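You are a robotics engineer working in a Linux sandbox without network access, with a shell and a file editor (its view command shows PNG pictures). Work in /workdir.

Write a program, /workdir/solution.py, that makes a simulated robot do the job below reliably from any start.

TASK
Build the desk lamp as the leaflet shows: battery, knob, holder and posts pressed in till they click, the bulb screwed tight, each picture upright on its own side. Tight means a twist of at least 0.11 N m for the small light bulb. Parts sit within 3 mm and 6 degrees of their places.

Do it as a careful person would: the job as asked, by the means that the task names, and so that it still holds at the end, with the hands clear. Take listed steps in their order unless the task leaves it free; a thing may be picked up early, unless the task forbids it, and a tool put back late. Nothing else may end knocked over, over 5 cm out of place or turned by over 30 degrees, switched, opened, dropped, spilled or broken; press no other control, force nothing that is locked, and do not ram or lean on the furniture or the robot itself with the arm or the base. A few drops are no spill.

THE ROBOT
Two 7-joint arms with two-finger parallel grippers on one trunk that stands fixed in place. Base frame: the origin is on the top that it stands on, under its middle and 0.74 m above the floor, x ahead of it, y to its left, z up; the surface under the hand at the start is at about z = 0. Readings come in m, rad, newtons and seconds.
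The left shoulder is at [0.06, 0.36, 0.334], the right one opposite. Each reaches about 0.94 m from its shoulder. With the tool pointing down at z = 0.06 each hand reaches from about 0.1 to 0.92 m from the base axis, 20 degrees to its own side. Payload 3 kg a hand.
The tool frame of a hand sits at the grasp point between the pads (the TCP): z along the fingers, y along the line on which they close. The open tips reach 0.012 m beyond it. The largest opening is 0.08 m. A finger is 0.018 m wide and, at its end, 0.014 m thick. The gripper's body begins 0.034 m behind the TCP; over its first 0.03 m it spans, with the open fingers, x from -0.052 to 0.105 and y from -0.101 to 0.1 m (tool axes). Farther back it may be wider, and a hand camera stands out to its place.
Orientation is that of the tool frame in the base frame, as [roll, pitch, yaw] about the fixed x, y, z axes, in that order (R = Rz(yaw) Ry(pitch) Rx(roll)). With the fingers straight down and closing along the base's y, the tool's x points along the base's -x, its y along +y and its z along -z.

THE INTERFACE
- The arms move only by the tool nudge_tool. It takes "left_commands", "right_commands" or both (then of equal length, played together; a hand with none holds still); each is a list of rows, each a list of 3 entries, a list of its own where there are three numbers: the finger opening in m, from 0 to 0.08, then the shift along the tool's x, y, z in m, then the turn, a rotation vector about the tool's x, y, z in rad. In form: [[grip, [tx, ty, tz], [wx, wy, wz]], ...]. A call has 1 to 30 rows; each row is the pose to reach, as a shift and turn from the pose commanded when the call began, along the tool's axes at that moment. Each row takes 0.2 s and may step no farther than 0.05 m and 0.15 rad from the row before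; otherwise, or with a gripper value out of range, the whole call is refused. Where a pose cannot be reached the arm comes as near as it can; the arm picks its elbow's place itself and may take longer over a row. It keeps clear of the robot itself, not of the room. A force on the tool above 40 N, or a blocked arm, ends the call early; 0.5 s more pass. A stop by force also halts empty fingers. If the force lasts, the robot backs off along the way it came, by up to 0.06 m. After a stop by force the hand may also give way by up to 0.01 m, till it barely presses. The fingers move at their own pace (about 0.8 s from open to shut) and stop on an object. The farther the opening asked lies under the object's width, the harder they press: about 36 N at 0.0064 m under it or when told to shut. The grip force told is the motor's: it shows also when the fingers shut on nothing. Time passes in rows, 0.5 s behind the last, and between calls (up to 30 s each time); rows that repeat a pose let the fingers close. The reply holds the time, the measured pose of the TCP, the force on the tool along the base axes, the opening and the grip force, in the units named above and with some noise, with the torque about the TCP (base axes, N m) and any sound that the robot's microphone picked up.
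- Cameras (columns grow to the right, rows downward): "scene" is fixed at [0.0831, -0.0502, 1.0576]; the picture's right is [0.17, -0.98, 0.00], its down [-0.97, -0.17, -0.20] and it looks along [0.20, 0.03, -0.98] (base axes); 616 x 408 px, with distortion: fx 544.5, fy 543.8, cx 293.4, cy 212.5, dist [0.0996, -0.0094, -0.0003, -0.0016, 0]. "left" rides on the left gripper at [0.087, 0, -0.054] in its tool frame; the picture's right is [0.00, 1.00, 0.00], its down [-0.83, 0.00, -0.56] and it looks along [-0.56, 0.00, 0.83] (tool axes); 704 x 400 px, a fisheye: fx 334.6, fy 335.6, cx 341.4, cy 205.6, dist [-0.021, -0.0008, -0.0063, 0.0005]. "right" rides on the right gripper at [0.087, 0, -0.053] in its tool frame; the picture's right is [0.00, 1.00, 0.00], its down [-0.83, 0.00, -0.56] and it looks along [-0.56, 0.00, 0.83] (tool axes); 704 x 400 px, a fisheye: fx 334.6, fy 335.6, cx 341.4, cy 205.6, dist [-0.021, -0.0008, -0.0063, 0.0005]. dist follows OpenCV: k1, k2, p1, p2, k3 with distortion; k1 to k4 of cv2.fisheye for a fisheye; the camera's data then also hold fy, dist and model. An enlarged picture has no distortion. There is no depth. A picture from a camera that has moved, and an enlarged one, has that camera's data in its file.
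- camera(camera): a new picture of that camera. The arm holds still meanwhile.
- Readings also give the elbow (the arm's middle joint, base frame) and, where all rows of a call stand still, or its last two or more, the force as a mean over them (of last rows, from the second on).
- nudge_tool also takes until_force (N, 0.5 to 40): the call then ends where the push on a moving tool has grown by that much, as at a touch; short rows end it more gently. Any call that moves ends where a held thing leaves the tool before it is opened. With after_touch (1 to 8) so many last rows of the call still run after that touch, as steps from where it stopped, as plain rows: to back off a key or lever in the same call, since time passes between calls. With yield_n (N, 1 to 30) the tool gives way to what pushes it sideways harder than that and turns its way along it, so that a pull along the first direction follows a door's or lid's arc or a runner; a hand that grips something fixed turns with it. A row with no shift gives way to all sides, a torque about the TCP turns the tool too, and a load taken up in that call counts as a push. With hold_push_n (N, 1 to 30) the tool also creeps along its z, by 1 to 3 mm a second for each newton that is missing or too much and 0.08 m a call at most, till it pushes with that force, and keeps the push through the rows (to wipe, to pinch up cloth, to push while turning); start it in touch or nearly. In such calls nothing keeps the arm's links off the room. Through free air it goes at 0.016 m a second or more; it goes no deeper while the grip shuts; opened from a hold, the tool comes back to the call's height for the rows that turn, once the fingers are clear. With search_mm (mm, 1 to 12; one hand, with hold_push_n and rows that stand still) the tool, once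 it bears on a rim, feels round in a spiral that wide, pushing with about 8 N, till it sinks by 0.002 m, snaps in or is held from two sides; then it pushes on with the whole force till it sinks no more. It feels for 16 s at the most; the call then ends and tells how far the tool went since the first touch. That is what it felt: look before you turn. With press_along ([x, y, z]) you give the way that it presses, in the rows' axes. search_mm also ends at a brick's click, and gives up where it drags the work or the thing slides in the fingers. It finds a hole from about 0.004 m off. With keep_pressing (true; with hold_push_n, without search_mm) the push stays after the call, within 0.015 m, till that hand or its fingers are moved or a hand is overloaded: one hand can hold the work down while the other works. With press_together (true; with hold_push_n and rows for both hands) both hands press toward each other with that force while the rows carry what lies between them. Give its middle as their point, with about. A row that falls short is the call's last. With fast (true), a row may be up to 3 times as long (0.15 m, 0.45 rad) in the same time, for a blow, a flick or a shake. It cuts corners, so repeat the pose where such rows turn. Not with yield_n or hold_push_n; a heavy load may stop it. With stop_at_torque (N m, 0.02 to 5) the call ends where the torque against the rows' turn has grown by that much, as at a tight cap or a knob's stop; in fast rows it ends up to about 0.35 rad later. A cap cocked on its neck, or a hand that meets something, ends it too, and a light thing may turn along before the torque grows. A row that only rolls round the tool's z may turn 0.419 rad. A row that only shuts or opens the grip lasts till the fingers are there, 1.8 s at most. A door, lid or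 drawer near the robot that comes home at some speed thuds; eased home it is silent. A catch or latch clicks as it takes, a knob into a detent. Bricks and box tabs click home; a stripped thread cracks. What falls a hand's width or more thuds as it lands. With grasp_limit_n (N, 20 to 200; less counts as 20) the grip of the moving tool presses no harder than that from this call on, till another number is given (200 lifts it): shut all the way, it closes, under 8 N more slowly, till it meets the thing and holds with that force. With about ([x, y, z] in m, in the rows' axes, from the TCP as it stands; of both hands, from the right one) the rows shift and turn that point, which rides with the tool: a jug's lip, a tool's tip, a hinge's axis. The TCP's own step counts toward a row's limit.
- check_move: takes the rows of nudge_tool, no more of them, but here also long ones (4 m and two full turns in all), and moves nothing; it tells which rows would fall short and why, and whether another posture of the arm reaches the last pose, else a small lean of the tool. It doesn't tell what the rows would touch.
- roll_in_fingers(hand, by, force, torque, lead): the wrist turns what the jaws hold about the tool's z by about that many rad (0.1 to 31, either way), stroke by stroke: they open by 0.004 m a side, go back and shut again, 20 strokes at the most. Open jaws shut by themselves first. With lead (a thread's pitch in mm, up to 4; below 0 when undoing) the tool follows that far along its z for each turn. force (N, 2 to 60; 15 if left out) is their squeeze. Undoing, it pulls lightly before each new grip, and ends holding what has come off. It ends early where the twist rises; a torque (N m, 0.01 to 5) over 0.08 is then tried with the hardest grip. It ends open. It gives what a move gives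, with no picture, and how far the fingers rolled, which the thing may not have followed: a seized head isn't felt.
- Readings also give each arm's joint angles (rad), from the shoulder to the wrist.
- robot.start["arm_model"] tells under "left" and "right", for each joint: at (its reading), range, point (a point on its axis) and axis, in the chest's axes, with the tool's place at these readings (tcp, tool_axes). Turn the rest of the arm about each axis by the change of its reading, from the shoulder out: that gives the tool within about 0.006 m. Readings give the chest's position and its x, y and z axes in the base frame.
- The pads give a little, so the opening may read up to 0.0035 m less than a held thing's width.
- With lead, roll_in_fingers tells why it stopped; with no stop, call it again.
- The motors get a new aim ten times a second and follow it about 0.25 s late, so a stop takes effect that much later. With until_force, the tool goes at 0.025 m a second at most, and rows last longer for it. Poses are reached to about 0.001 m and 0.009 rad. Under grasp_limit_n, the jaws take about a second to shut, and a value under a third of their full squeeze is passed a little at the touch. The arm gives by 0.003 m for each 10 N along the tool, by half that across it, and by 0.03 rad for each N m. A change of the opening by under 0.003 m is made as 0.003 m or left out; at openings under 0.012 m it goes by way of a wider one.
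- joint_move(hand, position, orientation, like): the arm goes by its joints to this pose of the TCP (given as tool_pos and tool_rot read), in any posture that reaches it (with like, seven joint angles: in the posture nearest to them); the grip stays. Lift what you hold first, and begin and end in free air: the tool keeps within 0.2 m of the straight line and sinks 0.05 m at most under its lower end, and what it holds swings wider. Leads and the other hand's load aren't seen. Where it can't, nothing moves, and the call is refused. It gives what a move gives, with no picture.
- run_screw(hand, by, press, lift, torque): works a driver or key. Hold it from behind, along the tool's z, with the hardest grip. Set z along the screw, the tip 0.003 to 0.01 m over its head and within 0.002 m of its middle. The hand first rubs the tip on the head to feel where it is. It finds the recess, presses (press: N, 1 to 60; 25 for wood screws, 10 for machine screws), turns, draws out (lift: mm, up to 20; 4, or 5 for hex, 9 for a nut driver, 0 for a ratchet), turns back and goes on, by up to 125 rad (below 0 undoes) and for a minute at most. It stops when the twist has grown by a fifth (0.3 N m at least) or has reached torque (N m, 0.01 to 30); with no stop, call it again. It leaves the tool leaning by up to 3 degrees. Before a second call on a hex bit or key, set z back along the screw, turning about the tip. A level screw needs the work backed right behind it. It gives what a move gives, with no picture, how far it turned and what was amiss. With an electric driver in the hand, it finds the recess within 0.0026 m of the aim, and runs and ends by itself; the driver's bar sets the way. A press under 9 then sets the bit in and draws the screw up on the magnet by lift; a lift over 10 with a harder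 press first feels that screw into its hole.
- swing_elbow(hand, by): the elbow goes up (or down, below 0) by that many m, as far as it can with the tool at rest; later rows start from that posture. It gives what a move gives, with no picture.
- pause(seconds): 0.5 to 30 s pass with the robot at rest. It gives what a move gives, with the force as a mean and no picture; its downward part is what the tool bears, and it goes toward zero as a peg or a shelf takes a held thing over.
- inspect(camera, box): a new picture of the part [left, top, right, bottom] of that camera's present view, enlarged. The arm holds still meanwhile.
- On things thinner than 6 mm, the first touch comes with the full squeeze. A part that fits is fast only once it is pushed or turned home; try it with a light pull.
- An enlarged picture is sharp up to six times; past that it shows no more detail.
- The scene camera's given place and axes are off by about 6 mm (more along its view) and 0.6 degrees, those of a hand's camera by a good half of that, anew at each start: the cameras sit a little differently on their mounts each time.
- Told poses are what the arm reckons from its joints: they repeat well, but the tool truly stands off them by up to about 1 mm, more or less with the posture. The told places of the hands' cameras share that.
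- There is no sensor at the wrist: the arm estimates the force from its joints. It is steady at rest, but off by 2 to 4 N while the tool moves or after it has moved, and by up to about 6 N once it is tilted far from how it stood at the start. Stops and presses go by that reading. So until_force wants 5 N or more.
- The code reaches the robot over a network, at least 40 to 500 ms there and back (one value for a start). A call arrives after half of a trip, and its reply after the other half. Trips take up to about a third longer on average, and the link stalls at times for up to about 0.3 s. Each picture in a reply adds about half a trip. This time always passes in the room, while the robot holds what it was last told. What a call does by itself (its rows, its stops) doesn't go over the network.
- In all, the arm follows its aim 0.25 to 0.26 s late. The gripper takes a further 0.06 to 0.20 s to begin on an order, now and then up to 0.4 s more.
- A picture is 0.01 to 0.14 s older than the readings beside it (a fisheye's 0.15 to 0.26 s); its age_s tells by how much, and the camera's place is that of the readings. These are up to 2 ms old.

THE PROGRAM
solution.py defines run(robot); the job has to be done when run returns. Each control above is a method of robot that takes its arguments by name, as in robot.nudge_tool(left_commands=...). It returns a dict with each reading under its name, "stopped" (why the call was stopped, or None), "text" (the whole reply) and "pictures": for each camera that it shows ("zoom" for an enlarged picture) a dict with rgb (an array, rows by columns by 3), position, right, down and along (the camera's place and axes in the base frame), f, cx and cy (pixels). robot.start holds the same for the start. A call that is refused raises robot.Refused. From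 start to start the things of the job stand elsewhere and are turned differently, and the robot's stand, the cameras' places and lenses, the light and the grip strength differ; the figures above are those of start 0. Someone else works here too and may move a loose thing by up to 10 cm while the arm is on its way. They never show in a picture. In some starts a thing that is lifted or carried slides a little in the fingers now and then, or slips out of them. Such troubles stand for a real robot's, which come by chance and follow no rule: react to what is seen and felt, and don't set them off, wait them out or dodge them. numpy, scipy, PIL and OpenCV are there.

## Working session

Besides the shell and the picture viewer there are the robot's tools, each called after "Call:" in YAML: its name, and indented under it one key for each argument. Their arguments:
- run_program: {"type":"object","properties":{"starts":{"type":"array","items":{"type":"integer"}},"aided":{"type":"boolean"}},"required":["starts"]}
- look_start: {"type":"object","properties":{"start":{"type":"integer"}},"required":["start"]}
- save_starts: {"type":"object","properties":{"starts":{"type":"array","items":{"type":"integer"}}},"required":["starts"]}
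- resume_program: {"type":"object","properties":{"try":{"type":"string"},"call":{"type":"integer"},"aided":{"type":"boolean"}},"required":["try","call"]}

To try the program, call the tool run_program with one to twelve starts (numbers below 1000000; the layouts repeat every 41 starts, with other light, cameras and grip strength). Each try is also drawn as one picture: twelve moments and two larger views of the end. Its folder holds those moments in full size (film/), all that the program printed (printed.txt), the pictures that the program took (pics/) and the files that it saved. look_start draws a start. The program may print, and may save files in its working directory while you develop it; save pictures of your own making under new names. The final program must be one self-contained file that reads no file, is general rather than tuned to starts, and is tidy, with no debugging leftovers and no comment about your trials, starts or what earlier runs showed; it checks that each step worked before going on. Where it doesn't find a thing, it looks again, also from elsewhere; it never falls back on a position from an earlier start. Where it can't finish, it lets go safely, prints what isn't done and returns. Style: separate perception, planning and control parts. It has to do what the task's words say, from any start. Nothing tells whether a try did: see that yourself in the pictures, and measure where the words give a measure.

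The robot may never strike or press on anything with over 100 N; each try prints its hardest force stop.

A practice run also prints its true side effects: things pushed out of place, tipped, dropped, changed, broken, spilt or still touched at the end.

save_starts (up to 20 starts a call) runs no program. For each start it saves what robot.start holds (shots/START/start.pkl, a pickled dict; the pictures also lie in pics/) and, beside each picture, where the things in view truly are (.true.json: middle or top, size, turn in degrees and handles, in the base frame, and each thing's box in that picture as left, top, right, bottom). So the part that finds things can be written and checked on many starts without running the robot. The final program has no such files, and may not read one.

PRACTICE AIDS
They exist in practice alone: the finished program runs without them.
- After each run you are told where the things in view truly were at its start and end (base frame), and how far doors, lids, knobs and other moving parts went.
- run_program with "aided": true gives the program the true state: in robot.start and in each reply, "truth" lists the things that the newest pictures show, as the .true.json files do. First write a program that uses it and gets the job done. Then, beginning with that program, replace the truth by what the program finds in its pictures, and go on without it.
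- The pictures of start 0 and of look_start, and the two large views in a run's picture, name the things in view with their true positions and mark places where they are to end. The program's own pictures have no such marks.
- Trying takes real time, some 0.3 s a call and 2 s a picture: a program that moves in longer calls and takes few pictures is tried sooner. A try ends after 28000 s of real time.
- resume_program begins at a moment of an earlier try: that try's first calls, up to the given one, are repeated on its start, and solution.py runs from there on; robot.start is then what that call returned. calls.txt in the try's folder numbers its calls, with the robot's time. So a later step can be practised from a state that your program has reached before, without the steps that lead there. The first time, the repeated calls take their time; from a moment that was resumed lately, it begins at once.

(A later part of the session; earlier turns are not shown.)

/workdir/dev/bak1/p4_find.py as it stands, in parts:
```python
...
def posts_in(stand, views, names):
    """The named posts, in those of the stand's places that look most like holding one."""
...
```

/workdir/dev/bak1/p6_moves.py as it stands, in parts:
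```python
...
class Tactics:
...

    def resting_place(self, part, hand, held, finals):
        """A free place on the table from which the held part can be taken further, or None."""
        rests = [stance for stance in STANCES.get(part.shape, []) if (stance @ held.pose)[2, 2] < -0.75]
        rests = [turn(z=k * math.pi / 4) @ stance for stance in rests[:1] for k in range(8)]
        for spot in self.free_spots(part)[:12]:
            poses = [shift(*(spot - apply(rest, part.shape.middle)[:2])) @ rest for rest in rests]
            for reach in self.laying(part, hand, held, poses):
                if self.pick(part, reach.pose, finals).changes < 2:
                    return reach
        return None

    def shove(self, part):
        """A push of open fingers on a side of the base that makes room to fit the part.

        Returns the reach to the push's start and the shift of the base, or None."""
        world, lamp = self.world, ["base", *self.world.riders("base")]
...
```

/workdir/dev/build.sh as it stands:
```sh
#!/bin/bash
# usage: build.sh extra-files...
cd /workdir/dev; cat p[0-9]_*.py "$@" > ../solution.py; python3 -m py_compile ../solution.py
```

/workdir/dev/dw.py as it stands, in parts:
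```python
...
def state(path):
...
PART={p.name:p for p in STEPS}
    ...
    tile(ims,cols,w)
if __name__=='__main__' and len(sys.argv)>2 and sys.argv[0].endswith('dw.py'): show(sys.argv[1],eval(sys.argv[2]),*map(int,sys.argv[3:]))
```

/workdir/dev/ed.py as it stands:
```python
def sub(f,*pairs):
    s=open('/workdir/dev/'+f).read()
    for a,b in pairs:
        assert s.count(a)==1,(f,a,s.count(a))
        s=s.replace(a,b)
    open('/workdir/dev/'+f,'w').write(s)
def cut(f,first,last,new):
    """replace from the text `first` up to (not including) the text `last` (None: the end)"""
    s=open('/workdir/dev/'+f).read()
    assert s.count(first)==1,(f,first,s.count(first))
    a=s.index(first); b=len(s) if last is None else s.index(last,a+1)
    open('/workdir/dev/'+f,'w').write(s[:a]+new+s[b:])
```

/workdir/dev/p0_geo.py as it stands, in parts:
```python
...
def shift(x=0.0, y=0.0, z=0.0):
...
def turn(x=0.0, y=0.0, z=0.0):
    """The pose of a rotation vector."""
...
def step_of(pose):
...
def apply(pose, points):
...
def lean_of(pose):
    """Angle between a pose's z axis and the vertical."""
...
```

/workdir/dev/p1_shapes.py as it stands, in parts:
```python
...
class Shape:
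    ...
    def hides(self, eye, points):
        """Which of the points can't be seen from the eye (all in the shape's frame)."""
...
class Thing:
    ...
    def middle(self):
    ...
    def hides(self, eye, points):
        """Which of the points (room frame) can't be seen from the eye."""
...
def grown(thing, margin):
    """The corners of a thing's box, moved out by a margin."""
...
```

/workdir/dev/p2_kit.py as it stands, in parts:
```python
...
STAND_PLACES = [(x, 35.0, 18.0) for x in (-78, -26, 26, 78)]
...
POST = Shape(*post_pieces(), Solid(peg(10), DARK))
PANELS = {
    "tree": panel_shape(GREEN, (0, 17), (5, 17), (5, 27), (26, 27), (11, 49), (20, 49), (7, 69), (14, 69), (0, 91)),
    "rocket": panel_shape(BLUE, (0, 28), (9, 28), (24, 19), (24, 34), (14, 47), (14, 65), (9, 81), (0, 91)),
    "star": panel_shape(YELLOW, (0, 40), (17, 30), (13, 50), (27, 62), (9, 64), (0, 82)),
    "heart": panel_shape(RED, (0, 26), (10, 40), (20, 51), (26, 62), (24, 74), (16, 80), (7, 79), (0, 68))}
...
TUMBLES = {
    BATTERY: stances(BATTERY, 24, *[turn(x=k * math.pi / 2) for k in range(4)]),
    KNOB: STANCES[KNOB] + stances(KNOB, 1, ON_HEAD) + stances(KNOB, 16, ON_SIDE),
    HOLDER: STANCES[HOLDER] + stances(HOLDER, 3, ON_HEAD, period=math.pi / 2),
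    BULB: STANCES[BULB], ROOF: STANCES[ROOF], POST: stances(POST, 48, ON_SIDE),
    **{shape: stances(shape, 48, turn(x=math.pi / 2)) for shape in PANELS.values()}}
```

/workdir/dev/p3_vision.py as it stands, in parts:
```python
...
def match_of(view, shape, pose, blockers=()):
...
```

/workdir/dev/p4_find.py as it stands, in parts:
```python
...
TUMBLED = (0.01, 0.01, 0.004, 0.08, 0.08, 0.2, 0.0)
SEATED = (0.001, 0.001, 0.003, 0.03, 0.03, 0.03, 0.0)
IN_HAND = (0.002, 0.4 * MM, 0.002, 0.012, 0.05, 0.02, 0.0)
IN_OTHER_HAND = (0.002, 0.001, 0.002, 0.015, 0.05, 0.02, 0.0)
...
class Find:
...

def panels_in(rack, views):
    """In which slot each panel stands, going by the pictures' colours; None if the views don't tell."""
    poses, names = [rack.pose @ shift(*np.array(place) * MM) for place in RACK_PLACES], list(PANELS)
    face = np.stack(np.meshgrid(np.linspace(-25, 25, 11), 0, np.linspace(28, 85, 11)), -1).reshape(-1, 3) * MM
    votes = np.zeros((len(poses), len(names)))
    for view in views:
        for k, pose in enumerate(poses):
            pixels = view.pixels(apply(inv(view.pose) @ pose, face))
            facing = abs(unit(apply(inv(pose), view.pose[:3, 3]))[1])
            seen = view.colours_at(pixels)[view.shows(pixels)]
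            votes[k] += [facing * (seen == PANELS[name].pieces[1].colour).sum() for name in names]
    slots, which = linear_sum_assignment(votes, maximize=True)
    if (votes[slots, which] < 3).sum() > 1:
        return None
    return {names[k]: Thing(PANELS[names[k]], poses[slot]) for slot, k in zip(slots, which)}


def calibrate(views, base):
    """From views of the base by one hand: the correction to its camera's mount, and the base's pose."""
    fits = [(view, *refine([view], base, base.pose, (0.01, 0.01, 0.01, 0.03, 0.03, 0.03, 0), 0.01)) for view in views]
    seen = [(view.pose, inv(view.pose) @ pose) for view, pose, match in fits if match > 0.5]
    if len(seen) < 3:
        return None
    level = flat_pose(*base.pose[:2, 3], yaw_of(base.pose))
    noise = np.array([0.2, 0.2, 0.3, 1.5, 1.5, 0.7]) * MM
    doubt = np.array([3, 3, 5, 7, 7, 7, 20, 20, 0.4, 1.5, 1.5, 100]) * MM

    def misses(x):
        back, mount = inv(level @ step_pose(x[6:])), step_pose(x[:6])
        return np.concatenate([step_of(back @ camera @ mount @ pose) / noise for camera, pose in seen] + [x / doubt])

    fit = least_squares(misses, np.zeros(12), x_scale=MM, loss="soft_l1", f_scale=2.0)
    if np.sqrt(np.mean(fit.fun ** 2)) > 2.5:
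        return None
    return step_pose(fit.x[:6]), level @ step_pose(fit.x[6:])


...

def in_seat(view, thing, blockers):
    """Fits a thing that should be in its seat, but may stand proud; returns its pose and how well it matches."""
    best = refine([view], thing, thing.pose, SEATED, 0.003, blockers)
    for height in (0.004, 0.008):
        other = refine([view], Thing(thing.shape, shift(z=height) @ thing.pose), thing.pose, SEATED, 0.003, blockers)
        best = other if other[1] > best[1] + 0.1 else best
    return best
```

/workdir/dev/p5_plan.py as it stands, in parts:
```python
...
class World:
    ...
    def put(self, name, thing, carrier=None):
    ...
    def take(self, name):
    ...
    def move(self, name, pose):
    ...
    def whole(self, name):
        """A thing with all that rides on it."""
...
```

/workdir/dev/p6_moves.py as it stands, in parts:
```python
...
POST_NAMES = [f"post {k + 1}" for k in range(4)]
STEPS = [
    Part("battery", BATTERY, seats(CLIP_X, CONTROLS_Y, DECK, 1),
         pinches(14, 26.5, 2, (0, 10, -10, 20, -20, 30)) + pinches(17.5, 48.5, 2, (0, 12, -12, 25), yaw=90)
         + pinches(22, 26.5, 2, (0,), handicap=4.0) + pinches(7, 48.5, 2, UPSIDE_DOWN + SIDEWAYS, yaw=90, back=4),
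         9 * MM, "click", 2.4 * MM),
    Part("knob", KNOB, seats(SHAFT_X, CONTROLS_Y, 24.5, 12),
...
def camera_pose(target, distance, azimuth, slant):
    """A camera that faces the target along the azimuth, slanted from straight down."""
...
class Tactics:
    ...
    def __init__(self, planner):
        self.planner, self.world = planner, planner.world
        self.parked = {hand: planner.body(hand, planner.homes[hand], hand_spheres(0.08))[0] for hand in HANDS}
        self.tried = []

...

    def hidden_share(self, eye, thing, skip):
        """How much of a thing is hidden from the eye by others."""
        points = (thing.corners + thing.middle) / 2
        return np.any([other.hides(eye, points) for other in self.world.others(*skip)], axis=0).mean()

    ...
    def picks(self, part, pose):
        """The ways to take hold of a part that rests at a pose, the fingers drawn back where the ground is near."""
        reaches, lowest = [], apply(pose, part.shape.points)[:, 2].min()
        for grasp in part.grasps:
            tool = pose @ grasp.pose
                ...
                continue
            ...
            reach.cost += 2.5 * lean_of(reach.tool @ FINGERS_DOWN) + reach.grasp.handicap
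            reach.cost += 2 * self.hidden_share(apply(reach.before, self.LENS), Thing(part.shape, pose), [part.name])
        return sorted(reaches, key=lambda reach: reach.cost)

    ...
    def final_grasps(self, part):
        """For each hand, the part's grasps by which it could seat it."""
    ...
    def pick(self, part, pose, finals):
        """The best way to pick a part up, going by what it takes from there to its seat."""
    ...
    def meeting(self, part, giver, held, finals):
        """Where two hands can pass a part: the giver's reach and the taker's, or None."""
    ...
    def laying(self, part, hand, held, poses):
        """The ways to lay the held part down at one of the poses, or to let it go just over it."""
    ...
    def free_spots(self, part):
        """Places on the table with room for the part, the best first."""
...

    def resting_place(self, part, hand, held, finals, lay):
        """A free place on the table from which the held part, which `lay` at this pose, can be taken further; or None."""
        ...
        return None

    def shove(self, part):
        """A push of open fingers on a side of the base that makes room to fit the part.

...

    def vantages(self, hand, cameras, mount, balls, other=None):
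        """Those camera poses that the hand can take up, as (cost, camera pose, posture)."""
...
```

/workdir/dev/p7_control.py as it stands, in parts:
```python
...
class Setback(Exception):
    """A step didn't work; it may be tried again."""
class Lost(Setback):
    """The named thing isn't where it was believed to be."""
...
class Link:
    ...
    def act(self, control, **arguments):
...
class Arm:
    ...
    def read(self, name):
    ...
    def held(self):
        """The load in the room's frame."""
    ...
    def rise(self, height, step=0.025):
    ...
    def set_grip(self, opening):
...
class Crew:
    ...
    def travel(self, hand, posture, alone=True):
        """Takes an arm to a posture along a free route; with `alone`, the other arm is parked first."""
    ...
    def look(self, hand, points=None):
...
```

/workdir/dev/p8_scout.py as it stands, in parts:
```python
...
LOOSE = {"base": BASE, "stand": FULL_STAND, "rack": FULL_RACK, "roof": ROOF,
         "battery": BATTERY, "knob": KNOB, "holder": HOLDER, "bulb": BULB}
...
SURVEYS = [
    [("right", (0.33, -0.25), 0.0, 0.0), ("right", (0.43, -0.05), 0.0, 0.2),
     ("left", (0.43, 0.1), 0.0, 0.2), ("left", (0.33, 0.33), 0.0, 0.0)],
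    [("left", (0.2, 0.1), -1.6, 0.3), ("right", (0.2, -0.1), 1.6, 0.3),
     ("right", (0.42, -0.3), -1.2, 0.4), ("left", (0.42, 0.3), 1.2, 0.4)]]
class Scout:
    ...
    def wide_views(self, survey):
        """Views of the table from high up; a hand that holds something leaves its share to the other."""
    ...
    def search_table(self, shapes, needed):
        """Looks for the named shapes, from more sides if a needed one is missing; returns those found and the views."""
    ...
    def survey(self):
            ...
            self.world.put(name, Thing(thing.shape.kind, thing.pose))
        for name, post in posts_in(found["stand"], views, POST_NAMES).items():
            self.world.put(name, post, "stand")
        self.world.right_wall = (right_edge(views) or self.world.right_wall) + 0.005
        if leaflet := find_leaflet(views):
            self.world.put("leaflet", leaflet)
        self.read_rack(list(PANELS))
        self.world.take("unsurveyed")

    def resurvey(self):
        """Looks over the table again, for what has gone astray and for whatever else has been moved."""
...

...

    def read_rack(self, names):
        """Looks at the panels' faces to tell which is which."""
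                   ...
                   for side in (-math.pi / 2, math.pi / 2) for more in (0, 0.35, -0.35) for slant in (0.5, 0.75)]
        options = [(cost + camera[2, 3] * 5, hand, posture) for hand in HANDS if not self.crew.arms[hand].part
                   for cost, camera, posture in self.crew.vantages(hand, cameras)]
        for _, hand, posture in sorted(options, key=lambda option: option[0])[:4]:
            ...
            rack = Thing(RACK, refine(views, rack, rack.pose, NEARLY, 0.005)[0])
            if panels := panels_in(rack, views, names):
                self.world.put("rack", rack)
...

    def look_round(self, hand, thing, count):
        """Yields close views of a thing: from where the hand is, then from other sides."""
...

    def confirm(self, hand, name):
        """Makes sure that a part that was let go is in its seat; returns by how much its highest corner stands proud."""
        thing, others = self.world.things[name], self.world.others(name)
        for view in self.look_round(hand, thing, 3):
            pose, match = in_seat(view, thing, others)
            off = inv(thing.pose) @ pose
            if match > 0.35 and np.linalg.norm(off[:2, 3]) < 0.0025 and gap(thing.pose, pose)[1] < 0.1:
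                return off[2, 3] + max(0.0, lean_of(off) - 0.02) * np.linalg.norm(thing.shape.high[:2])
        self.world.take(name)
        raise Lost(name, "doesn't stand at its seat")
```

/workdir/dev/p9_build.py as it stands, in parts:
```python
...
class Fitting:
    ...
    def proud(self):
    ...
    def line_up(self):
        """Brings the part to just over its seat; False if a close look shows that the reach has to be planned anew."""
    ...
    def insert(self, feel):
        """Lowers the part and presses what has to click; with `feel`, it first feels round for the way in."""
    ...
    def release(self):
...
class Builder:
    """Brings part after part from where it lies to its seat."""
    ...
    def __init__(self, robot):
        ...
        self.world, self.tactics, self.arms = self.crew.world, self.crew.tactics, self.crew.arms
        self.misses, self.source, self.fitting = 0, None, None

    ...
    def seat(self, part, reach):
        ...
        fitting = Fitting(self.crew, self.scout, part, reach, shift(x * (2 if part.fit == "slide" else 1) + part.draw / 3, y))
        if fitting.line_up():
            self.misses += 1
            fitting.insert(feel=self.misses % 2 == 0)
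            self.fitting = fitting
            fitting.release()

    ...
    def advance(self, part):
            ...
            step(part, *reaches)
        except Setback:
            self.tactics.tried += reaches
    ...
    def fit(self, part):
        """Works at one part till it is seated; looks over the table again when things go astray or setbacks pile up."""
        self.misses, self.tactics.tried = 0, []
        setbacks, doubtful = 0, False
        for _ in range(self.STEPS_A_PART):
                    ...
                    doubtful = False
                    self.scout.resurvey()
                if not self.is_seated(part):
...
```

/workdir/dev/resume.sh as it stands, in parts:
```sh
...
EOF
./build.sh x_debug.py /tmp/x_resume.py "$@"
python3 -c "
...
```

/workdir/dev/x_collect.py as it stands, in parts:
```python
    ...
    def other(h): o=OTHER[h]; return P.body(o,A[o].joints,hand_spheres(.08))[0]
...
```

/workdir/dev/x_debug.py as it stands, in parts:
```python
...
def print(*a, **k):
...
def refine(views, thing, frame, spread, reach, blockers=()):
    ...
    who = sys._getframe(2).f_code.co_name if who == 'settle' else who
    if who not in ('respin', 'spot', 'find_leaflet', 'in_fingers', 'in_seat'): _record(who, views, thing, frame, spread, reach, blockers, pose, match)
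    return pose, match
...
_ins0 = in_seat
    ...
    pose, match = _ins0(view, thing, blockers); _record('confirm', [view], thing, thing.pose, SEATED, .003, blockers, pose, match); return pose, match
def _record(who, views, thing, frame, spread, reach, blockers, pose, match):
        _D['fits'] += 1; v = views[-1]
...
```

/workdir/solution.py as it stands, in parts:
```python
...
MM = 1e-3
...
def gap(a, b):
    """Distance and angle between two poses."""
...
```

```bash
cd /workdir/dev; cat > /tmp/e.py <<'EOF'
exec(open('/workdir/dev/ed.py').read())
cut('p6_moves.py','    def resting_place','    def shove','''    def resting_place(self, part, hand, held, finals):
        """A free place on the table from which the held part can be taken further, or None."""
        spins = np.array([turn(z=k * math.pi / 12) for k in range(24)])
        rests = (np.array(TUMBLES[part.shape])[:, None] @ spins).reshape(-1, 4, 4)
        rests = rests[np.abs((rests[:, 2, :3] @ part.shape.points.T).min(1) + rests[:, 2, 3]) < 0.3 * MM]
        steepest = rests[np.argmin((rests @ held.pose)[:, 2, 2])]
        rests = [turn(z=k * math.pi / 4) @ steepest for k in range(8) if (steepest @ held.pose)[2, 2] < -0.75]
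        for spot in self.free_spots(part)[:12]:
            poses = [shift(*(spot - apply(rest, part.shape.middle)[:2])) @ rest for rest in rests]
            for reach in self.laying(part, hand, held, poses):
                if self.pick(part, reach.pose, finals).changes < 2:
                    return reach
        return None

''')
sub('p8_scout.py',
 ('''        for name, post in posts_in(found["stand"], views, POST_NAMES).items():
            self.world.put(name, post, "stand")
''','''        for name, place in zip(POST_NAMES, STAND_PLACES):
            self.world.put(name, Thing(POST, found["stand"].pose @ shift(*np.array(place) * MM)), "stand")
'''),
 ("self.read_rack(list(PANELS))","self.read_rack()"),
 ("def read_rack(self, names):","def read_rack(self):"),
 ("panels_in(rack, views, names)","panels_in(rack, views)"),
 ('''for hand in HANDS if not self.crew.arms[hand].part
                   for cost, camera, posture in''','''for hand in HANDS
                   for cost, camera, posture in'''))
cut('p8_scout.py','    def resurvey','    def calibrate','''    def resurvey(self, part, berths):
        """Looks over the table again, for what has gone astray and for whatever else has been moved.

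        `berths` are the places that the part at hand may have fallen into: a carrier's name and a pose in its frame."""
        world = self.world
        if part.name in world.astray:
            world.take(part.name)
        shapes = {name: shape if name == "rack" else world.whole(name).shape
                  for name, shape in LOOSE.items() if name in world.things and not world.carriers[name]}
        found, views = self.search_table(shapes, world.astray & shapes.keys())
        for name, thing in found.items():
            before = world.things[name]
            end_for_end = name == "rack" and thing.pose[:3, 0] @ before.pose[:3, 0] < 0
            pose = thing.pose @ turn(z=math.pi * end_for_end)
            if name in world.astray or np.linalg.norm(apply(pose, before.shape.corners) - before.corners, axis=1).min() > 0.008:
                world.move(name, pose)
        if part.name in world.astray and not self.in_berth(part, berths):
            self.track_down(part, views)
        world.astray.clear()

    def in_berth(self, part, berths):
        """Looks whether a lost part stands in one of its berths."""
        for carrier, local in berths[::-1]:
            thing = Thing(part.shape, self.world.things[carrier].pose @ local)
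            for view in self.close_views(thing, (0.55, 0.55)):
                pose, match = in_seat(view, thing, self.world.others(), LODGED)
                if match > 0.5 and np.linalg.norm((pose - thing.pose)[:2, 3]) < 0.008:
                    self.world.put(part.name, thing, carrier)
                    return True
        return False

    def track_down(self, part, views):
        """Follows up what wide views show of a lost part with close ones, and makes out how it lies."""
        known, best = self.world.others(), Find(0.0, None)
        for survey in ([], SURVEYS[1]):
            for lead in leads(self.wide_views(survey) or views, part.shape, known)[:3]:
                if close := list(self.close_views(lead, (0.05, 0.55, 0.55))):
                    best = max(best, study(close, lead, known), key=lambda find: find.score)
                if best.score > 0.6:
                    break
            if best.score > 0.45:
                return self.world.put(part.name, best.thing)
        raise Setback(f"the {part.name} isn't to be found")

    def close_views(self, thing, slants, taken=()):
        """Yields a view of a thing at each slant, from sides that differ from each other and from the cameras `taken`."""
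        for slant in slants:
            cameras = [camera_pose(thing.middle, 0.2 + thing.shape.radius + farther, azimuth, slant + more)
                       for azimuth in np.arange(-3, 3.2, 0.4) for farther, more in ((0, 0), (0.06, -0.2))]
            options = [(cost + 3 * self.crew.tactics.hidden_share(camera[:3, 3], thing) + 5 * camera[2, 3]
                        - 2 * min([0.8] + [np.linalg.norm(camera[:3, 2] - other[:3, 2]) for other in taken]), hand, posture)
                       for hand in HANDS for cost, camera, posture in self.crew.vantages(hand, cameras)]
            for _, hand, posture in sorted(options, key=lambda option: option[0])[:1]:
                self.crew.travel(hand, posture)
                view = self.crew.look(hand, grown(thing, 0.025))
                taken = [*taken, view.pose]
                yield view

''')
cut('p8_scout.py','    def look_round',None,'''    def confirm(self, hand, name):
        """Makes sure that a part that was let go is in its seat; returns by how much its highest corner stands proud."""
        thing, others = self.world.things[name], self.world.others(name)
        first = self.crew.look(hand, grown(thing, 0.012))
        for view in itertools.chain([first], self.close_views(thing, (0.5, 0.5), [first.pose])):
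            pose, match = in_seat(view, thing, others)
            off = inv(thing.pose) @ pose
            if match > 0.35 and np.linalg.norm(off[:2, 3]) < 0.0025 and gap(thing.pose, pose)[1] < 0.1:
                return off[2, 3] + max(0.0, lean_of(off) - 0.02) * np.linalg.norm(thing.shape.high[:2])
        self.world.take(name)
        raise Lost(name, "doesn't stand at its seat")
''')
sub('p6_moves.py',
 ('''    def hidden_share(self, eye, thing, skip):
        """How much of a thing is hidden from the eye by others."""
        points = (thing.corners + thing.middle) / 2
        return np.any([other.hides(eye, points) for other in self.world.others(*skip)], axis=0).mean()''',
 '''    def hidden_share(self, eye, thing):
        """How much of a thing is hidden from the eye by others."""
        points = (thing.corners + thing.middle) / 2
        return np.any([other.hides(eye, points) for other in self.world.others() if other.pose is not thing.pose], axis=0).mean()'''),
 ("Thing(part.shape, pose), [part.name])","Thing(part.shape, pose))"))
sub('p4_find.py',
 ("IN_HAND = (0.002, 0.4","LODGED = (0.003, 0.003, 0.003, 0.06, 0.06, 0.06, 0.0)\nIN_HAND = (0.002, 0.4"),
 ("def in_seat(view, thing, blockers):","def in_seat(view, thing, blockers, spread=SEATED):"),
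 ("best = refine([view], thing, thing.pose, SEATED, 0.003, blockers)","best = refine([view], thing, thing.pose, spread, 0.003, blockers)"),
 ("thing.pose), thing.pose, SEATED, 0.003, blockers)","thing.pose), thing.pose, spread, 0.003, blockers)"))
sub('p9_build.py',
 ("self.misses, self.source, self.fitting = 0, None, None","self.misses, self.source, self.berths, self.fitting = 0, None, {}, None"),
 ('''        if fitting.line_up():
            self.misses += 1
            fitting.insert(feel=self.misses % 2 == 0)
            self.fitting = fitting
            fitting.release()''','''        self.fitting, self.berths["base"] = fitting, fitting.seat
        if fitting.line_up():
            self.misses += 1
            fitting.insert(feel=self.misses % 2 == 0)
            fitting.release()'''),
 ('''        self.misses, self.tactics.tried = 0, []
''','''        self.misses, self.tactics.tried, self.berths = 0, [], {}
        if carrier := self.world.carriers[part.name]:
            self.berths[carrier] = inv(self.world.things[carrier].pose) @ self.world.things[part.name].pose
'''),
 ("self.scout.resurvey()","self.scout.resurvey(part, self.berths)"))
sub('p8_scout.py',
 ("for carrier, local in berths[::-1]:","for carrier, local in reversed(berths.items()):"),
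 ("may have fallen into: a carrier's name and a pose in its frame.","may have fallen into, as poses in their carriers' frames."))
sub('x_debug.py',
 ("def in_seat(view, thing, blockers):\n    pose, match = _ins0(view, thing, blockers); _record('confirm', [view], thing, thing.pose, SEATED,","def in_seat(view, thing, blockers, spread=SEATED):\n    pose, match = _ins0(view, thing, blockers, spread); _record('confirm' if spread is SEATED else 'berth', [view], thing, thing.pose, spread,"),
 ("'in_fingers', 'in_seat'): _record","'in_fingers', 'in_seat', 'study'): _record"),
 ("def _record(who,","""_study0 = study
def study(views, lead, known):
    t0 = time.process_time(); find = _study0(views, lead, known); print('     study score %.2f at' % find.score, find.thing.middle * 1e3, 'z axis', find.thing.pose[:3, 2], '%.0fs' % (time.process_time() - t0))
    for v in views: _record('study', [v], lead, lead.pose, TUMBLED, .005, known, find.thing.pose, match_of(v, lead.shape, find.thing.pose, known))
    return find
_leads0 = leads
def leads(views, shape, known):
    t0 = time.process_time(); out = _leads0(views, shape, known); print('     leads', [(t.middle[:2] * 1e3).round().tolist() for t in out[:6]], '%.0fs' % (time.process_time() - t0)); return out
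def _record(who,"""))
EOF
python3 /tmp/e.py; ./build.sh x_debug.py; grep -n "posts_in\|look_round" p*.py
cat > /tmp/t.py <<'EOF'
exec(open('dw.py').read().split("if __name__")[0])
rng=np.random.default_rng(1)
for run in ['023_start1','023_start3']:
  for pn in ['battery','knob','holder','post 2','rocket']:
    W,K=state(f'/workdir/runs/{run}/state_%s.pkl'%pn.replace(' ','')); part=PART[pn]; W.take(pn); fin=K.final_grasps(part); line=[]
    T=TUMBLES[part.shape]; tilts={}
    for s in T: tilts.setdefault(tuple(s[2,:3].round(2)+0),s)
    for key,s in tilts.items():
      for rep in range(3):
        t0=time.time(); W.take(pn); spots=K.free_spots(part); sp=spots[rng.integers(len(spots)*2//3)]; P=turn(z=rng.uniform(0,6.28))@s; P=shift(*(sp-apply(P,part.shape.middle)[:2]))@P
        W.put(pn,Thing(part.shape,P)); txt=''
        for it in range(3):
            c=K.pick(part,W.things[pn].pose,fin); r,ch=c.reach,c.changes
            if r is None: txt+='NOPICK'; break
            txt+='%s%.1f'%(r.hand[0],r.cost); W.take(pn); h,g=r.hand,r.grasp
            if ch==2:
                p=K.resting_place(part,h,g,fin)
                if p is None: txt+='NOREST'; break
                W.put(pn,Thing(part.shape,p.pose)); txt+='_'; continue
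            if ch==1:
                m=K.meeting(part,h,g,fin)
                if m is None: txt+='NOMEET'; break
                txt+='(%.1f)'%(m[0].cost+m[1].cost); h,g=m[1].hand,m[1].grasp
            txt+='>'; break
        line.append((str(np.array(key).astype(int)) if rep==0 else '')+txt+' %.0fs'%(time.time()-t0))
    print(run[-1],pn,' | '.join(line),flush=True)
EOF
OMP_NUM_THREADS=1 timeout 560 python3 /tmp/t.py
```

```text
1 battery [0 0 1]r2.1> 0s | r1.4> 0s | r1.0> 0s | [0 1 0]NOPICK 0s | l1.7_r1.9(1.3)> 1s | r0.7_r0.7(1.3)> 1s | [ 0  0 -1]l0.7(0.6)> 1s | l1.7(0.6)> 1s | NOPICK 0s | [ 0 -1  0]r1.5(1.3)> 0s | l1.1(1.1)> 0s | l2.0(1.1)> 0s
1 knob [0 0 1]r1.1> 1s | l0.0> 1s | l0.7> 2s | [ 0  0 -1]l0.7(0.6)> 2s | l1.1(0.6)> 1s | r1.5(0.6)> 2s | [-1  0  0]r1.6(0.6)> 1s | l0.7_l0.7(1.1)> 1s | r0.4_l1.5(1.1)> 2s
1 holder [-1  0  0]r1.6_l0.0(0.3)> 2s | l1.3(0.7)> 1s | l1.0(0.7)> 1s | [ 0  0 -1]l0.0(2.0)> 2s | l0.4(0.6)> 4s | r0.0(0.6)> 3s
1 post 2 [-1  0  0]l0.8(0.5)> 1s | l1.3(0.5)> 1s | l1.6(0.5)> 1s
1 rocket [0 1 0]l1.7(0.5)> 0s | l0.4(0.5)> 0s | l0.6(0.5)> 0s
3 battery [0 0 1]r2.1> 0s | r1.3> 0s | r0.5> 0s | [0 1 0]r0.0_r2.8(0.8)> 1s | r1.1(0.8)> 0s | r1.2(0.8)> 0s | [ 0  0 -1]l1.8(0.6)> 0s | l3.6(0.6)> 0s | r0.0(0.6)> 0s | [ 0 -1  0]r3.6(0.5)> 0s | l1.3_l0.9(0.5)> 1s | l1.9(0.5)> 1s
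3 knob [0 0 1]l1.4> 2s | l0.6> 0s | r0.1> 0s | [ 0  0 -1]l1.3(0.6)> 3s | l0.4(0.6)> 1s | l0.4(0.6)> 1s | [-1  0  0]l1.2(0.9)> 1s | l1.2(0.9)> 1s | l1.1(0.9)> 1s
3 holder [-1  0  0]r2.3(0.5)> 1s | l1.5(0.7)> 1s | r0.9_r0.8(0.7)> 2s | [ 0  0 -1]l1.9(0.6)> 2s | l0.8(0.6)> 3s | l1.1(0.6)> 4s
3 post 2 [-1  0  0]l1.1(0.5)> 1s | l0.4(0.5)> 1s | r0.0(0.6)> 1s
3 rocket [0 1 0]l1.1(0.4)> 0s | r0.5(0.6)> 0s | l1.8(0.4)> 0s
```

```bash
cd /workdir/dev; cat > x_drop.py <<'EOF'
# development only: lets each part fall once, to practise finding it again
_rng = None
_pick0 = Builder.pick
_dropped = set()
def _pick(self, part, reach):
    global _rng
    _pick0(self, part, reach); arm = self.holder
    if _rng is None: _rng = np.random.default_rng(int(abs(self.world.things['base'].pose[0, 3]) * 1e3) + SEED)
    if arm and part.name not in _dropped and part.name in DROPS:
        _dropped.add(part.name); h = _rng.choice(HEIGHTS); side = _rng.normal(size=2) * _rng.choice([0.002, 0.02]) * (h > 0.03 and 1 or 0.3)
        print('===== DROP', part.name, 'from', h + .045, side)
        if h: arm.rise(h)
        goal = shift(*np.clip(side, -.03, .03), 0.01) @ arm.aim @ turn(y=_rng.normal() * .04); s = step_of(inv(arm.aim) @ goal); w = min(arm.width + .012, .08)
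        self.crew.link.act('nudge_tool', **{arm.hand + '_commands': [[w, (s[:3] * k / 4).tolist(), (s[3:] * k / 4).tolist()] for k in (1, 2, 3, 4, 4, 4)]})
        arm.aim = goal; arm.set_grip(0.0)
Builder.pick = _pick
_fit1 = Builder.fit
def _fit2(self, part):
    try: _fit1(self, part)
    except Setback as e:
        print('===== FAILED', part.name, e); _print0('FAILED', part.name); self.world.astray.clear()
        if self.holder: raise
Builder.fit = _fit2
DROPS = [p.name for p in STEPS]; HEIGHTS = [0, 0, 0.04, 0.12]; SEED = 0
EOF
./build.sh x_debug.py x_drop.py
```

```text
(no output)
```

Call:
run_program:
  starts: [5]
  aided: true

```text
start 5: the program ran to its end; ended at 5312 s after 2648 calls; force stops 0; side effects: none; picture: runs/026_start5/film.png
truly, at the start (base frame, m): lamp base middle [0.293, 0.072, 0.018], turned -94.0 degrees; green tree panel middle [0.413, 0.505, 0.059], turned -82.0 degrees; blue rocket panel middle [0.436, 0.342, 0.059], turned -82.0 degrees; yellow star panel middle [0.447, 0.261, 0.059], turned -82.0 degrees; red heart panel middle [0.422, 0.423, 0.059], turned -82.0 degrees; lamp roof middle [0.293, 0.35, 0.012], turned -15.0 degrees; corner post middle [0.4, -0.076, 0.072], turned -79.0 degrees; corner post middle [0.41, -0.127, 0.072], turned -79.0 degrees; corner post middle [0.42, -0.178, 0.072], turned -79.0 degrees; corner post middle [0.43, -0.229, 0.072], turned -79.0 degrees; bulb holder middle [0.143, -0.081, 0.014], turned 28.0 degrees; small light bulb middle [0.454, 0.1, 0.014], turned -79.0 degrees; lamp battery middle [0.529, -0.141, 0.009], turned 69.0 degrees; dimmer knob middle [0.144, -0.006, 0.009], turned -73.0 degrees; lamp leaflet middle [0.633, 0.154, 0.133], turned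 -87.0 degrees; lamp parts stand middle [0.381, -0.16, 0.009], turned -79.0 degrees
truly, at the end (base frame, m): lamp base middle [0.292, 0.073, 0.018], turned -96.0 degrees; green tree panel middle [0.361, 0.065, 0.075], turned 84.0 degrees; blue rocket panel middle [0.327, 0.109, 0.075], turned -6.0 degrees; yellow star panel middle [0.447, 0.262, 0.059], turned -82.0 degrees; red heart panel middle [0.472, 0.476, 0.013], turned 14.0 degrees; lamp roof middle [0.322, 0.069, 0.142], turned -6.0 degrees; corner post middle [0.366, 0.105, 0.074], turned -96.0 degrees; corner post middle [0.357, 0.025, 0.074], turned -6.0 degrees; corner post middle [0.286, 0.114, 0.074], turned 174.0 degrees; corner post middle [0.277, 0.034, 0.074], turned 174.0 degrees; bulb holder middle [0.322, 0.07, 0.028], turned 170.0 degrees; small light bulb middle [0.322, 0.07, 0.061], turned 63.0 degrees; lamp battery middle [0.237, 0.104, 0.029], turned -97.0 degrees; dimmer knob middle [0.23, 0.044, 0.033], turned -168.0 degrees
FAILED star
FAILED heart
The lamp is built.
```

```bash
cd /workdir/dev; awk '/^ *[0-9]+ +[0-9.]+ /{c=$1} /^Setback|^=====|Error|study score|leads|berth/{print "[" c "]", $0}' ../runs/026_start5/log.txt | sed 's/Setback: //; s/  */ /g; s/ moved.*//' | cut -c1-130 | uniq -f1 | head -150
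```

```text
[65] ===== battery after call 66 cpu 44 real 122
[80] ===== DROP battery from 0.16499999999999998 [-0.03 -0.02]
[84] the battery slipped out of the fingers
[98] leads [[517.0, -149.0], [55.0, 274.0], [100.0, 317.0], [55.0, -343.0], [85.0, -417.0], [689.0, -54.0]] 8s
[117] study score 0.66 at [ 517.75 -147.58 9.61] z axis [-0.02 0.02 1. ] 1s
[164] ===== knob after call 166 cpu 89 real 291
[179] ===== DROP knob from 0.08499999999999999 [0. 0.]
[183] the knob slipped out of the fingers
[197] leads [[142.0, -5.0]] 0s
[216] study score 0.86 at [144.53 -6.37 8.88] z axis [ 0.02 -0. 1. ] 1s
[255] ===== holder after call 257 cpu 139 real 467
[272] ===== DROP holder from 0.16499999999999998 [0. 0.]
[276] the holder slipped out of the fingers
[293] leads [[114.0, -99.0], [39.0, -2.0], [-4.0, 39.0], [83.0, 293.0], [70.0, -281.0], [112.0, 386.0]] 2s
[298] study score 0.89 at [115.18 -95.92 19.29] z axis [ 0. 0. -1.] 1s
[364] ===== bulb after call 366 cpu 192 real 662
[378] ===== DROP bulb from 0.045 [ 0. -0.]
[381] the bulb slipped out of the fingers
[395] leads [[432.0, 43.0], [22.0, 37.0], [74.0, -285.0], [115.0, -388.0], [76.0, 288.0], [119.0, 380.0]] 2s
[413] study score 0.74 at [433.14 43.58 14.04] z axis [0.34 0.91 0.26] 1s
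[581] ===== post 1 after call 583 cpu 236 real 995
[596] ===== DROP post 1 from 0.16499999999999998 [-0. -0.]
[600] the post 1 slipped out of the fingers
[617] fit 61 (call 618) berth POST match 0.71
[653] ===== post 2 after call 655 cpu 273 real 1136
[669] ===== DROP post 2 from 0.16499999999999998 [ 0. -0.]
[673] the post 2 slipped out of the fingers
[690] fit 70 (call 691) berth POST match 0.71
[732] ===== post 3 after call 734 cpu 306 real 1274
[746] ===== DROP post 3 from 0.16499999999999998 [-0. -0.03]
[750] the post 3 slipped out of the fingers
[768] fit 79 (call 769) berth POST match 0.13
[774] fit 80 (call 775) berth POST match 0.06
[774] leads [[423.0, -104.0], [10.0, 32.0], [660.0, -30.0], [142.0, -536.0]] 1s
[798] study score 0.63 at [ 420.8 -107.34 25.5 ] z axis [-0.19 0.98 -0.01] 2s
[865] ===== post 4 after call 867 cpu 343 real 1473
[880] ===== DROP post 4 from 0.045 [-0.01 0. ]
[883] the post 4 slipped out of the fingers
[902] fit 94 (call 903) berth POST match 0.74
[942] ===== tree after call 944 cpu 373 real 1601
[959] ===== DROP tree from 0.045 [0. 0.]
[962] the tree slipped out of the fingers
[981] fit 103 (call 982) berth tree match 0.81
[1024] ===== rocket after call 1026 cpu 407 real 1735
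[1038] ===== DROP rocket from 0.045 [-0. 0.]
[1041] the rocket slipped out of the fingers
[1060] fit 111 (call 1061) berth rocket match 0.48
[1064] fit 112 (call 1065) berth rocket match 0.80
[1103] ===== star after call 1105 cpu 441 real 1873
[1117] ===== DROP star from 0.045 [-0. -0.]
[1120] the star slipped out of the fingers
[1139] fit 120 (call 1140) berth star match 0.44
[1143] fit 121 (call 1144) berth star match 0.50
[1143] leads [[311.0, 345.0]] 1s
[1158] study score 0.29 at [311.48 345.58 16. ] z axis [-0.25 -0.97 0.01] 2s
[1174] leads [[468.0, 253.0]] 3s
[1193] study score 0.20 at [438.92 270.54 5.22] z axis [ 0.15 -0.99 0.01] 2s
[1193] the star isn't to be found
[1213] fit 128 (call 1214) berth star match 0.45
[1217] fit 129 (call 1218) berth star match 0.48
[1217] leads [[311.0, 345.0]] 2s
[1232] study score 0.29 at [312.36 344.93 19.22] z axis [ 0.26 0.96 -0.03] 2s
[1248] leads [[466.0, 255.0]] 3s
[1267] study score 0.20 at [438.89 270.55 5.61] z axis [ 0.15 -0.99 0. ] 2s
[1267] the star isn't to be found
[1287] fit 136 (call 1288) berth star match 0.45
[1291] fit 137 (call 1292) berth star match 0.48
[1291] leads [[311.0, 345.0]] 2s
[1306] study score 0.28 at [313.12 344.83 17.62] z axis [ 0.26 0.96 -0.04] 2s
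[1322] leads [[468.0, 253.0]] 3s
[1341] study score 0.19 at [438.79 270.64 5.73] z axis [ 0.15 -0.99 0.01] 2s
[1341] the star isn't to be found
[1362] fit 144 (call 1363) berth star match 0.44
[1366] fit 145 (call 1367) berth star match 0.50
[1366] leads [[311.0, 345.0]] 2s
[1381] study score 0.28 at [312.69 344.97 17.84] z axis [ 0.26 0.97 -0.02] 3s
[1397] leads [[466.0, 253.0]] 2s
[1416] study score 0.19 at [438.97 270.31 6.04] z axis [ 0.15 -0.99 0.01] 2s
[1416] the star isn't to be found
[1436] fit 152 (call 1437) berth star match 0.46
[1440] fit 153 (call 1441) berth star match 0.49
[1440] leads [[311.0, 345.0]] 2s
[1455] study score 0.28 at [312.61 344.93 18.77] z axis [ 0.26 0.96 -0.04] 2s
[1471] leads [[468.0, 255.0], [313.0, 347.0]] 2s
[1490] study score 0.20 at [439.1 270.42 5.73] z axis [ 0.15 -0.99 0.01] 2s
[1506] study score 0.28 at [313.87 344.82 17.91] z axis [ 0.26 0.97 -0.01] 2s
[1506] the star isn't to be found
[1527] fit 163 (call 1528) berth star match 0.45
[1531] fit 164 (call 1532) berth star match 0.49
[1531] leads [[311.0, 345.0]] 2s
[1546] study score 0.28 at [312.58 345.01 17. ] z axis [-0.26 -0.97 0.01] 2s
[1562] leads [[467.0, 255.0]] 2s
[1581] study score 0.21 at [439.14 270.52 5.6 ] z axis [ 0.15 -0.99 0.01] 2s
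[1581] the star isn't to be found
[1601] fit 171 (call 1602) berth star match 0.46
[1605] fit 172 (call 1606) berth star match 0.50
[1605] leads [[311.0, 345.0]] 2s
[1620] study score 0.29 at [312.64 344.91 17.99] z axis [ 0.26 0.96 -0.03] 2s
[1636] leads [[465.0, 254.0]] 3s
[1655] study score 0.18 at [438.75 270.45 5.28] z axis [-0.15 0.99 -0.02] 2s
[1655] the star isn't to be found
[1675] fit 179 (call 1676) berth star match 0.40
[1679] fit 180 (call 1680) berth star match 0.48
[1679] leads [[311.0, 343.0]] 2s
[1694] study score 0.29 at [312.24 345.04 18.1 ] z axis [-0.26 -0.96 0.03] 2s
[1710] leads [[467.0, 255.0]] 3s
[1729] study score 0.20 at [438.9 270.61 5.52] z axis [ 0.15 -0.99 0.01] 2s
[1729] the star isn't to be found
[1749] fit 187 (call 1750) berth star match 0.46
[1753] fit 188 (call 1754) berth star match 0.49
[1753] leads [[311.0, 345.0]] 2s
[1768] study score 0.27 at [312.93 344.65 17.82] z axis [ 0.26 0.96 -0.04] 2s
[1784] leads [[468.0, 255.0]] 3s
[1803] study score 0.20 at [438.77 270.68 5.32] z axis [ 0.14 -0.99 0. ] 2s
[1803] the star isn't to be found
[1823] fit 195 (call 1824) berth star match 0.44
[1827] fit 196 (call 1828) berth star match 0.49
[1827] leads [[311.0, 345.0]] 2s
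[1842] study score 0.28 at [312.95 345. 17.5 ] z axis [-0.25 -0.97 0.01] 2s
[1858] leads [[466.0, 253.0]] 2s
[1877] study score 0.20 at [438.95 270.59 5.22] z axis [-0.15 0.99 -0.01] 2s
[1877] the star isn't to be found
[1897] fit 203 (call 1898) berth star match 0.44
[1901] fit 204 (call 1902) berth star match 0.49
[1901] leads [[311.0, 345.0]] 2s
[1916] study score 0.28 at [287.89 330.51 14.27] z axis [-0.97 0.25 -0.01] 2s
[1932] leads [[468.0, 253.0]] 3s
[1951] study score 0.20 at [438.95 270.49 5.71] z axis [ 0.15 -0.99 0.01] 2s
[1951] the star isn't to be found
[1951] ===== FAILED star the star couldn't be fitted
[1951] ===== heart after call 1952 cpu 898 real 3418
[1964] ===== DROP heart from 0.08499999999999999 [-0. 0.]
[1968] the heart slipped out of the fingers
[1986] fit 212 (call 1987) berth heart match 0.04
[1990] fit 213 (call 1991) berth heart match 0.05
[1990] leads [[473.0, 480.0], [311.0, 345.0]] 3s
[2005] study score 0.66 at [471.09 476.45 13.63] z axis [-0.24 0.97 0.03] 2s
[2024] the heart didn't come to lie between the fingers
[2045] fit 219 (call 2046) berth heart match 0.05
[2049] fit 220 (call 2050) berth heart match 0.05
[2049] leads [[473.0, 480.0], [311.0, 345.0]] 3s
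[2065] study score 0.65 at [471.41 476.18 13.44] z axis [-0.24 0.97 0.03] 2s
[2079] the heart didn't come to lie between the fingers
[2100] fit 225 (call 2101) berth heart match 0.04
[2104] fit 226 (call 2105) berth heart match 0.06
[2104] leads [[473.0, 480.0], [311.0, 345.0]] 3s
[2119] study score 0.67 at [471.25 476.28 13.49] z axis [-0.24 0.97 0.03] 2s
[2134] the heart didn't come to lie between the fingers
[2154] fit 231 (call 2155) berth heart match 0.05
[2158] fit 232 (call 2159) berth heart match 0.06
```

```bash
cd /workdir/dev; W=175 ./log.sh 026_start5 1990 2026; OMP_NUM_THREADS=1 python3 dw.py 026_start5 "[120,121,214,215,216,217]" 3 520
```

```text
 fit 213 (call 1991) berth heart match 0.05 moved [-0.71 0.4 -0.0 -2.3 3.3 -3.9]
 leads [[473.0, 480.0], [311.0, 345.0]] 3s
1993 3904.1 travel left [508.3 486.8 174.1] F [-1.4 -1.1 -2.2] Mz -0.17 w 0.0 g 30 rows 2 [-20.69 0.0 34.2 -0. -0. 0. ] {'uf': 10.0} 
1996 3906.6 travel left [508.4 486.7 214. ] F [-1.2 0.5 -2.7] Mz -0.20 w 0.0 g 30 rows 2 [20.69 -0.0 -34.2 -0. -0. 0. ] 
1999 3914.3 travel left [516.1 506.7 169.9] F [-0.5 -0.3 -1.6] Mz -0.21 w 0.0 g 31 rows 2 [-1.75 0.0 39.9 0. 0. -0. ] {'uf': 10.0} 
2002 3916.8 travel left [515.6 506.6 210.3] F [-0.2 0.8 -1.7] Mz 0.00 w 0.0 g 31 rows 2 [1.75 -0.0 -39.9 0. 0. -0. ] 
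2004 3921.4 travel left [463.9 530.4 169.9] F [-0.5 -0.8 -2. ] Mz 0.10 w 0.0 g 30 rows 2 [-1.75 0.0 39.9 -0. 0. -0. ] {'uf': 10.0} 
 study score 0.66 at [471.09 476.4 13.6] z axis [-0.2 0.9 0.0] 2s
 fit 214 (call 1995) study heart match 0.76 moved [3.8 10.64 -2.7 -29.9 -15.6 289.2]
 fit 215 (call 2001) study heart match 0.73 moved [3.8 10.64 -2.7 -29.9 -15.6 289.2]
 fit 216 (call 2006) study heart match 0.79 moved [3.8 10.64 -2.7 -29.9 -15.6 289.2]
2007 3926.4 travel left [463.7 529.5 210.5] F [-0.7 -1. -3.3] Mz -0.35 w 0.0 g 30 rows 2 [1.75 -0.0 -39.9 -0. 0. -0. ] 
2010 3937.9 travel left [493. 475.7 84.5] F [-0.2 -1.1 -1.9] Mz -0.03 w 0.0 g 30 rows 5 [3.27 -34.2 114.9 -0. 0. 0. ] {'uf': 10.0} 
2011 3939.6 pick left [492.9 475.2 84.5] F [-0.8 -0.7 -1.5] Mz -0.04 w 80.1 g 0 rows 1 [-0. 0. 0. -0. 0. 0.] 
 fit 217 (call 2013) locate heart match 0.60 moved [0.44 0.1 -0.5 -7.7 -0.9 0.5]
2015 3943.0 pick left [493.7 476. 84.7] F [-0.9 -0.6 -1.6] Mz -0.04 w 80.1 g 0 rows 1 [0. 0. 0. -0. -0. 0.] 
 fit 218 (call 2017) locate heart match 0.60 moved [-0.07 0.1 0.3 1.2 -0.1 -0.5]
2018 3946.1 close_on left [486.2 475.1 61.9] F [-0.6 -1.1 -1.1] Mz 0.02 w 80.1 g 0 rows 1 [-0.1 0.1 24.53 -0.4 2. 1.3 ] {'uf': 8.0} 
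2020 3949.3 close_on left [476.9 472.8 27.2] F [-0.5 0.3 -1.6] Mz -0.05 w 80.1 g 0 rows 2 [0.41 -0.3 35.9 -0.4 2. 1.3 ] {'uf': 8.0} 
2021 3950.9 close_on left [476.9 472.8 27.2] F [-0.5 0.3 -1.6] Mz -0.03 w 0.0 g 34 rows 1 [0. 0. 0. -0. 0. 0.] 
2023 3953.7 let_go left [476.9 472.8 27.2] F [-0.6 0.1 -1.8] Mz -0.06 w 80.1 g 0 rows 1 [0. 0. 0. -0. 0. 0.] 
2024 3954.9 let_go left [493.6 475.9 84.6] F [0.6 -0.5 -2.7] Mz -0.06 w 80.1 g 0 rows 3 [0. 0. -60. -0. 0. 0.] 
Setback: the heart didn't come to lie between the fingers
2025 3956.7 travel left [493.8 476.6 224.8] F [-0.3 -0.9 -4.7] Mz -0.19 w 80.1 g 0 rows 5 [-2.9 40.04 -134.1 -0. 0. 0. ] 
```

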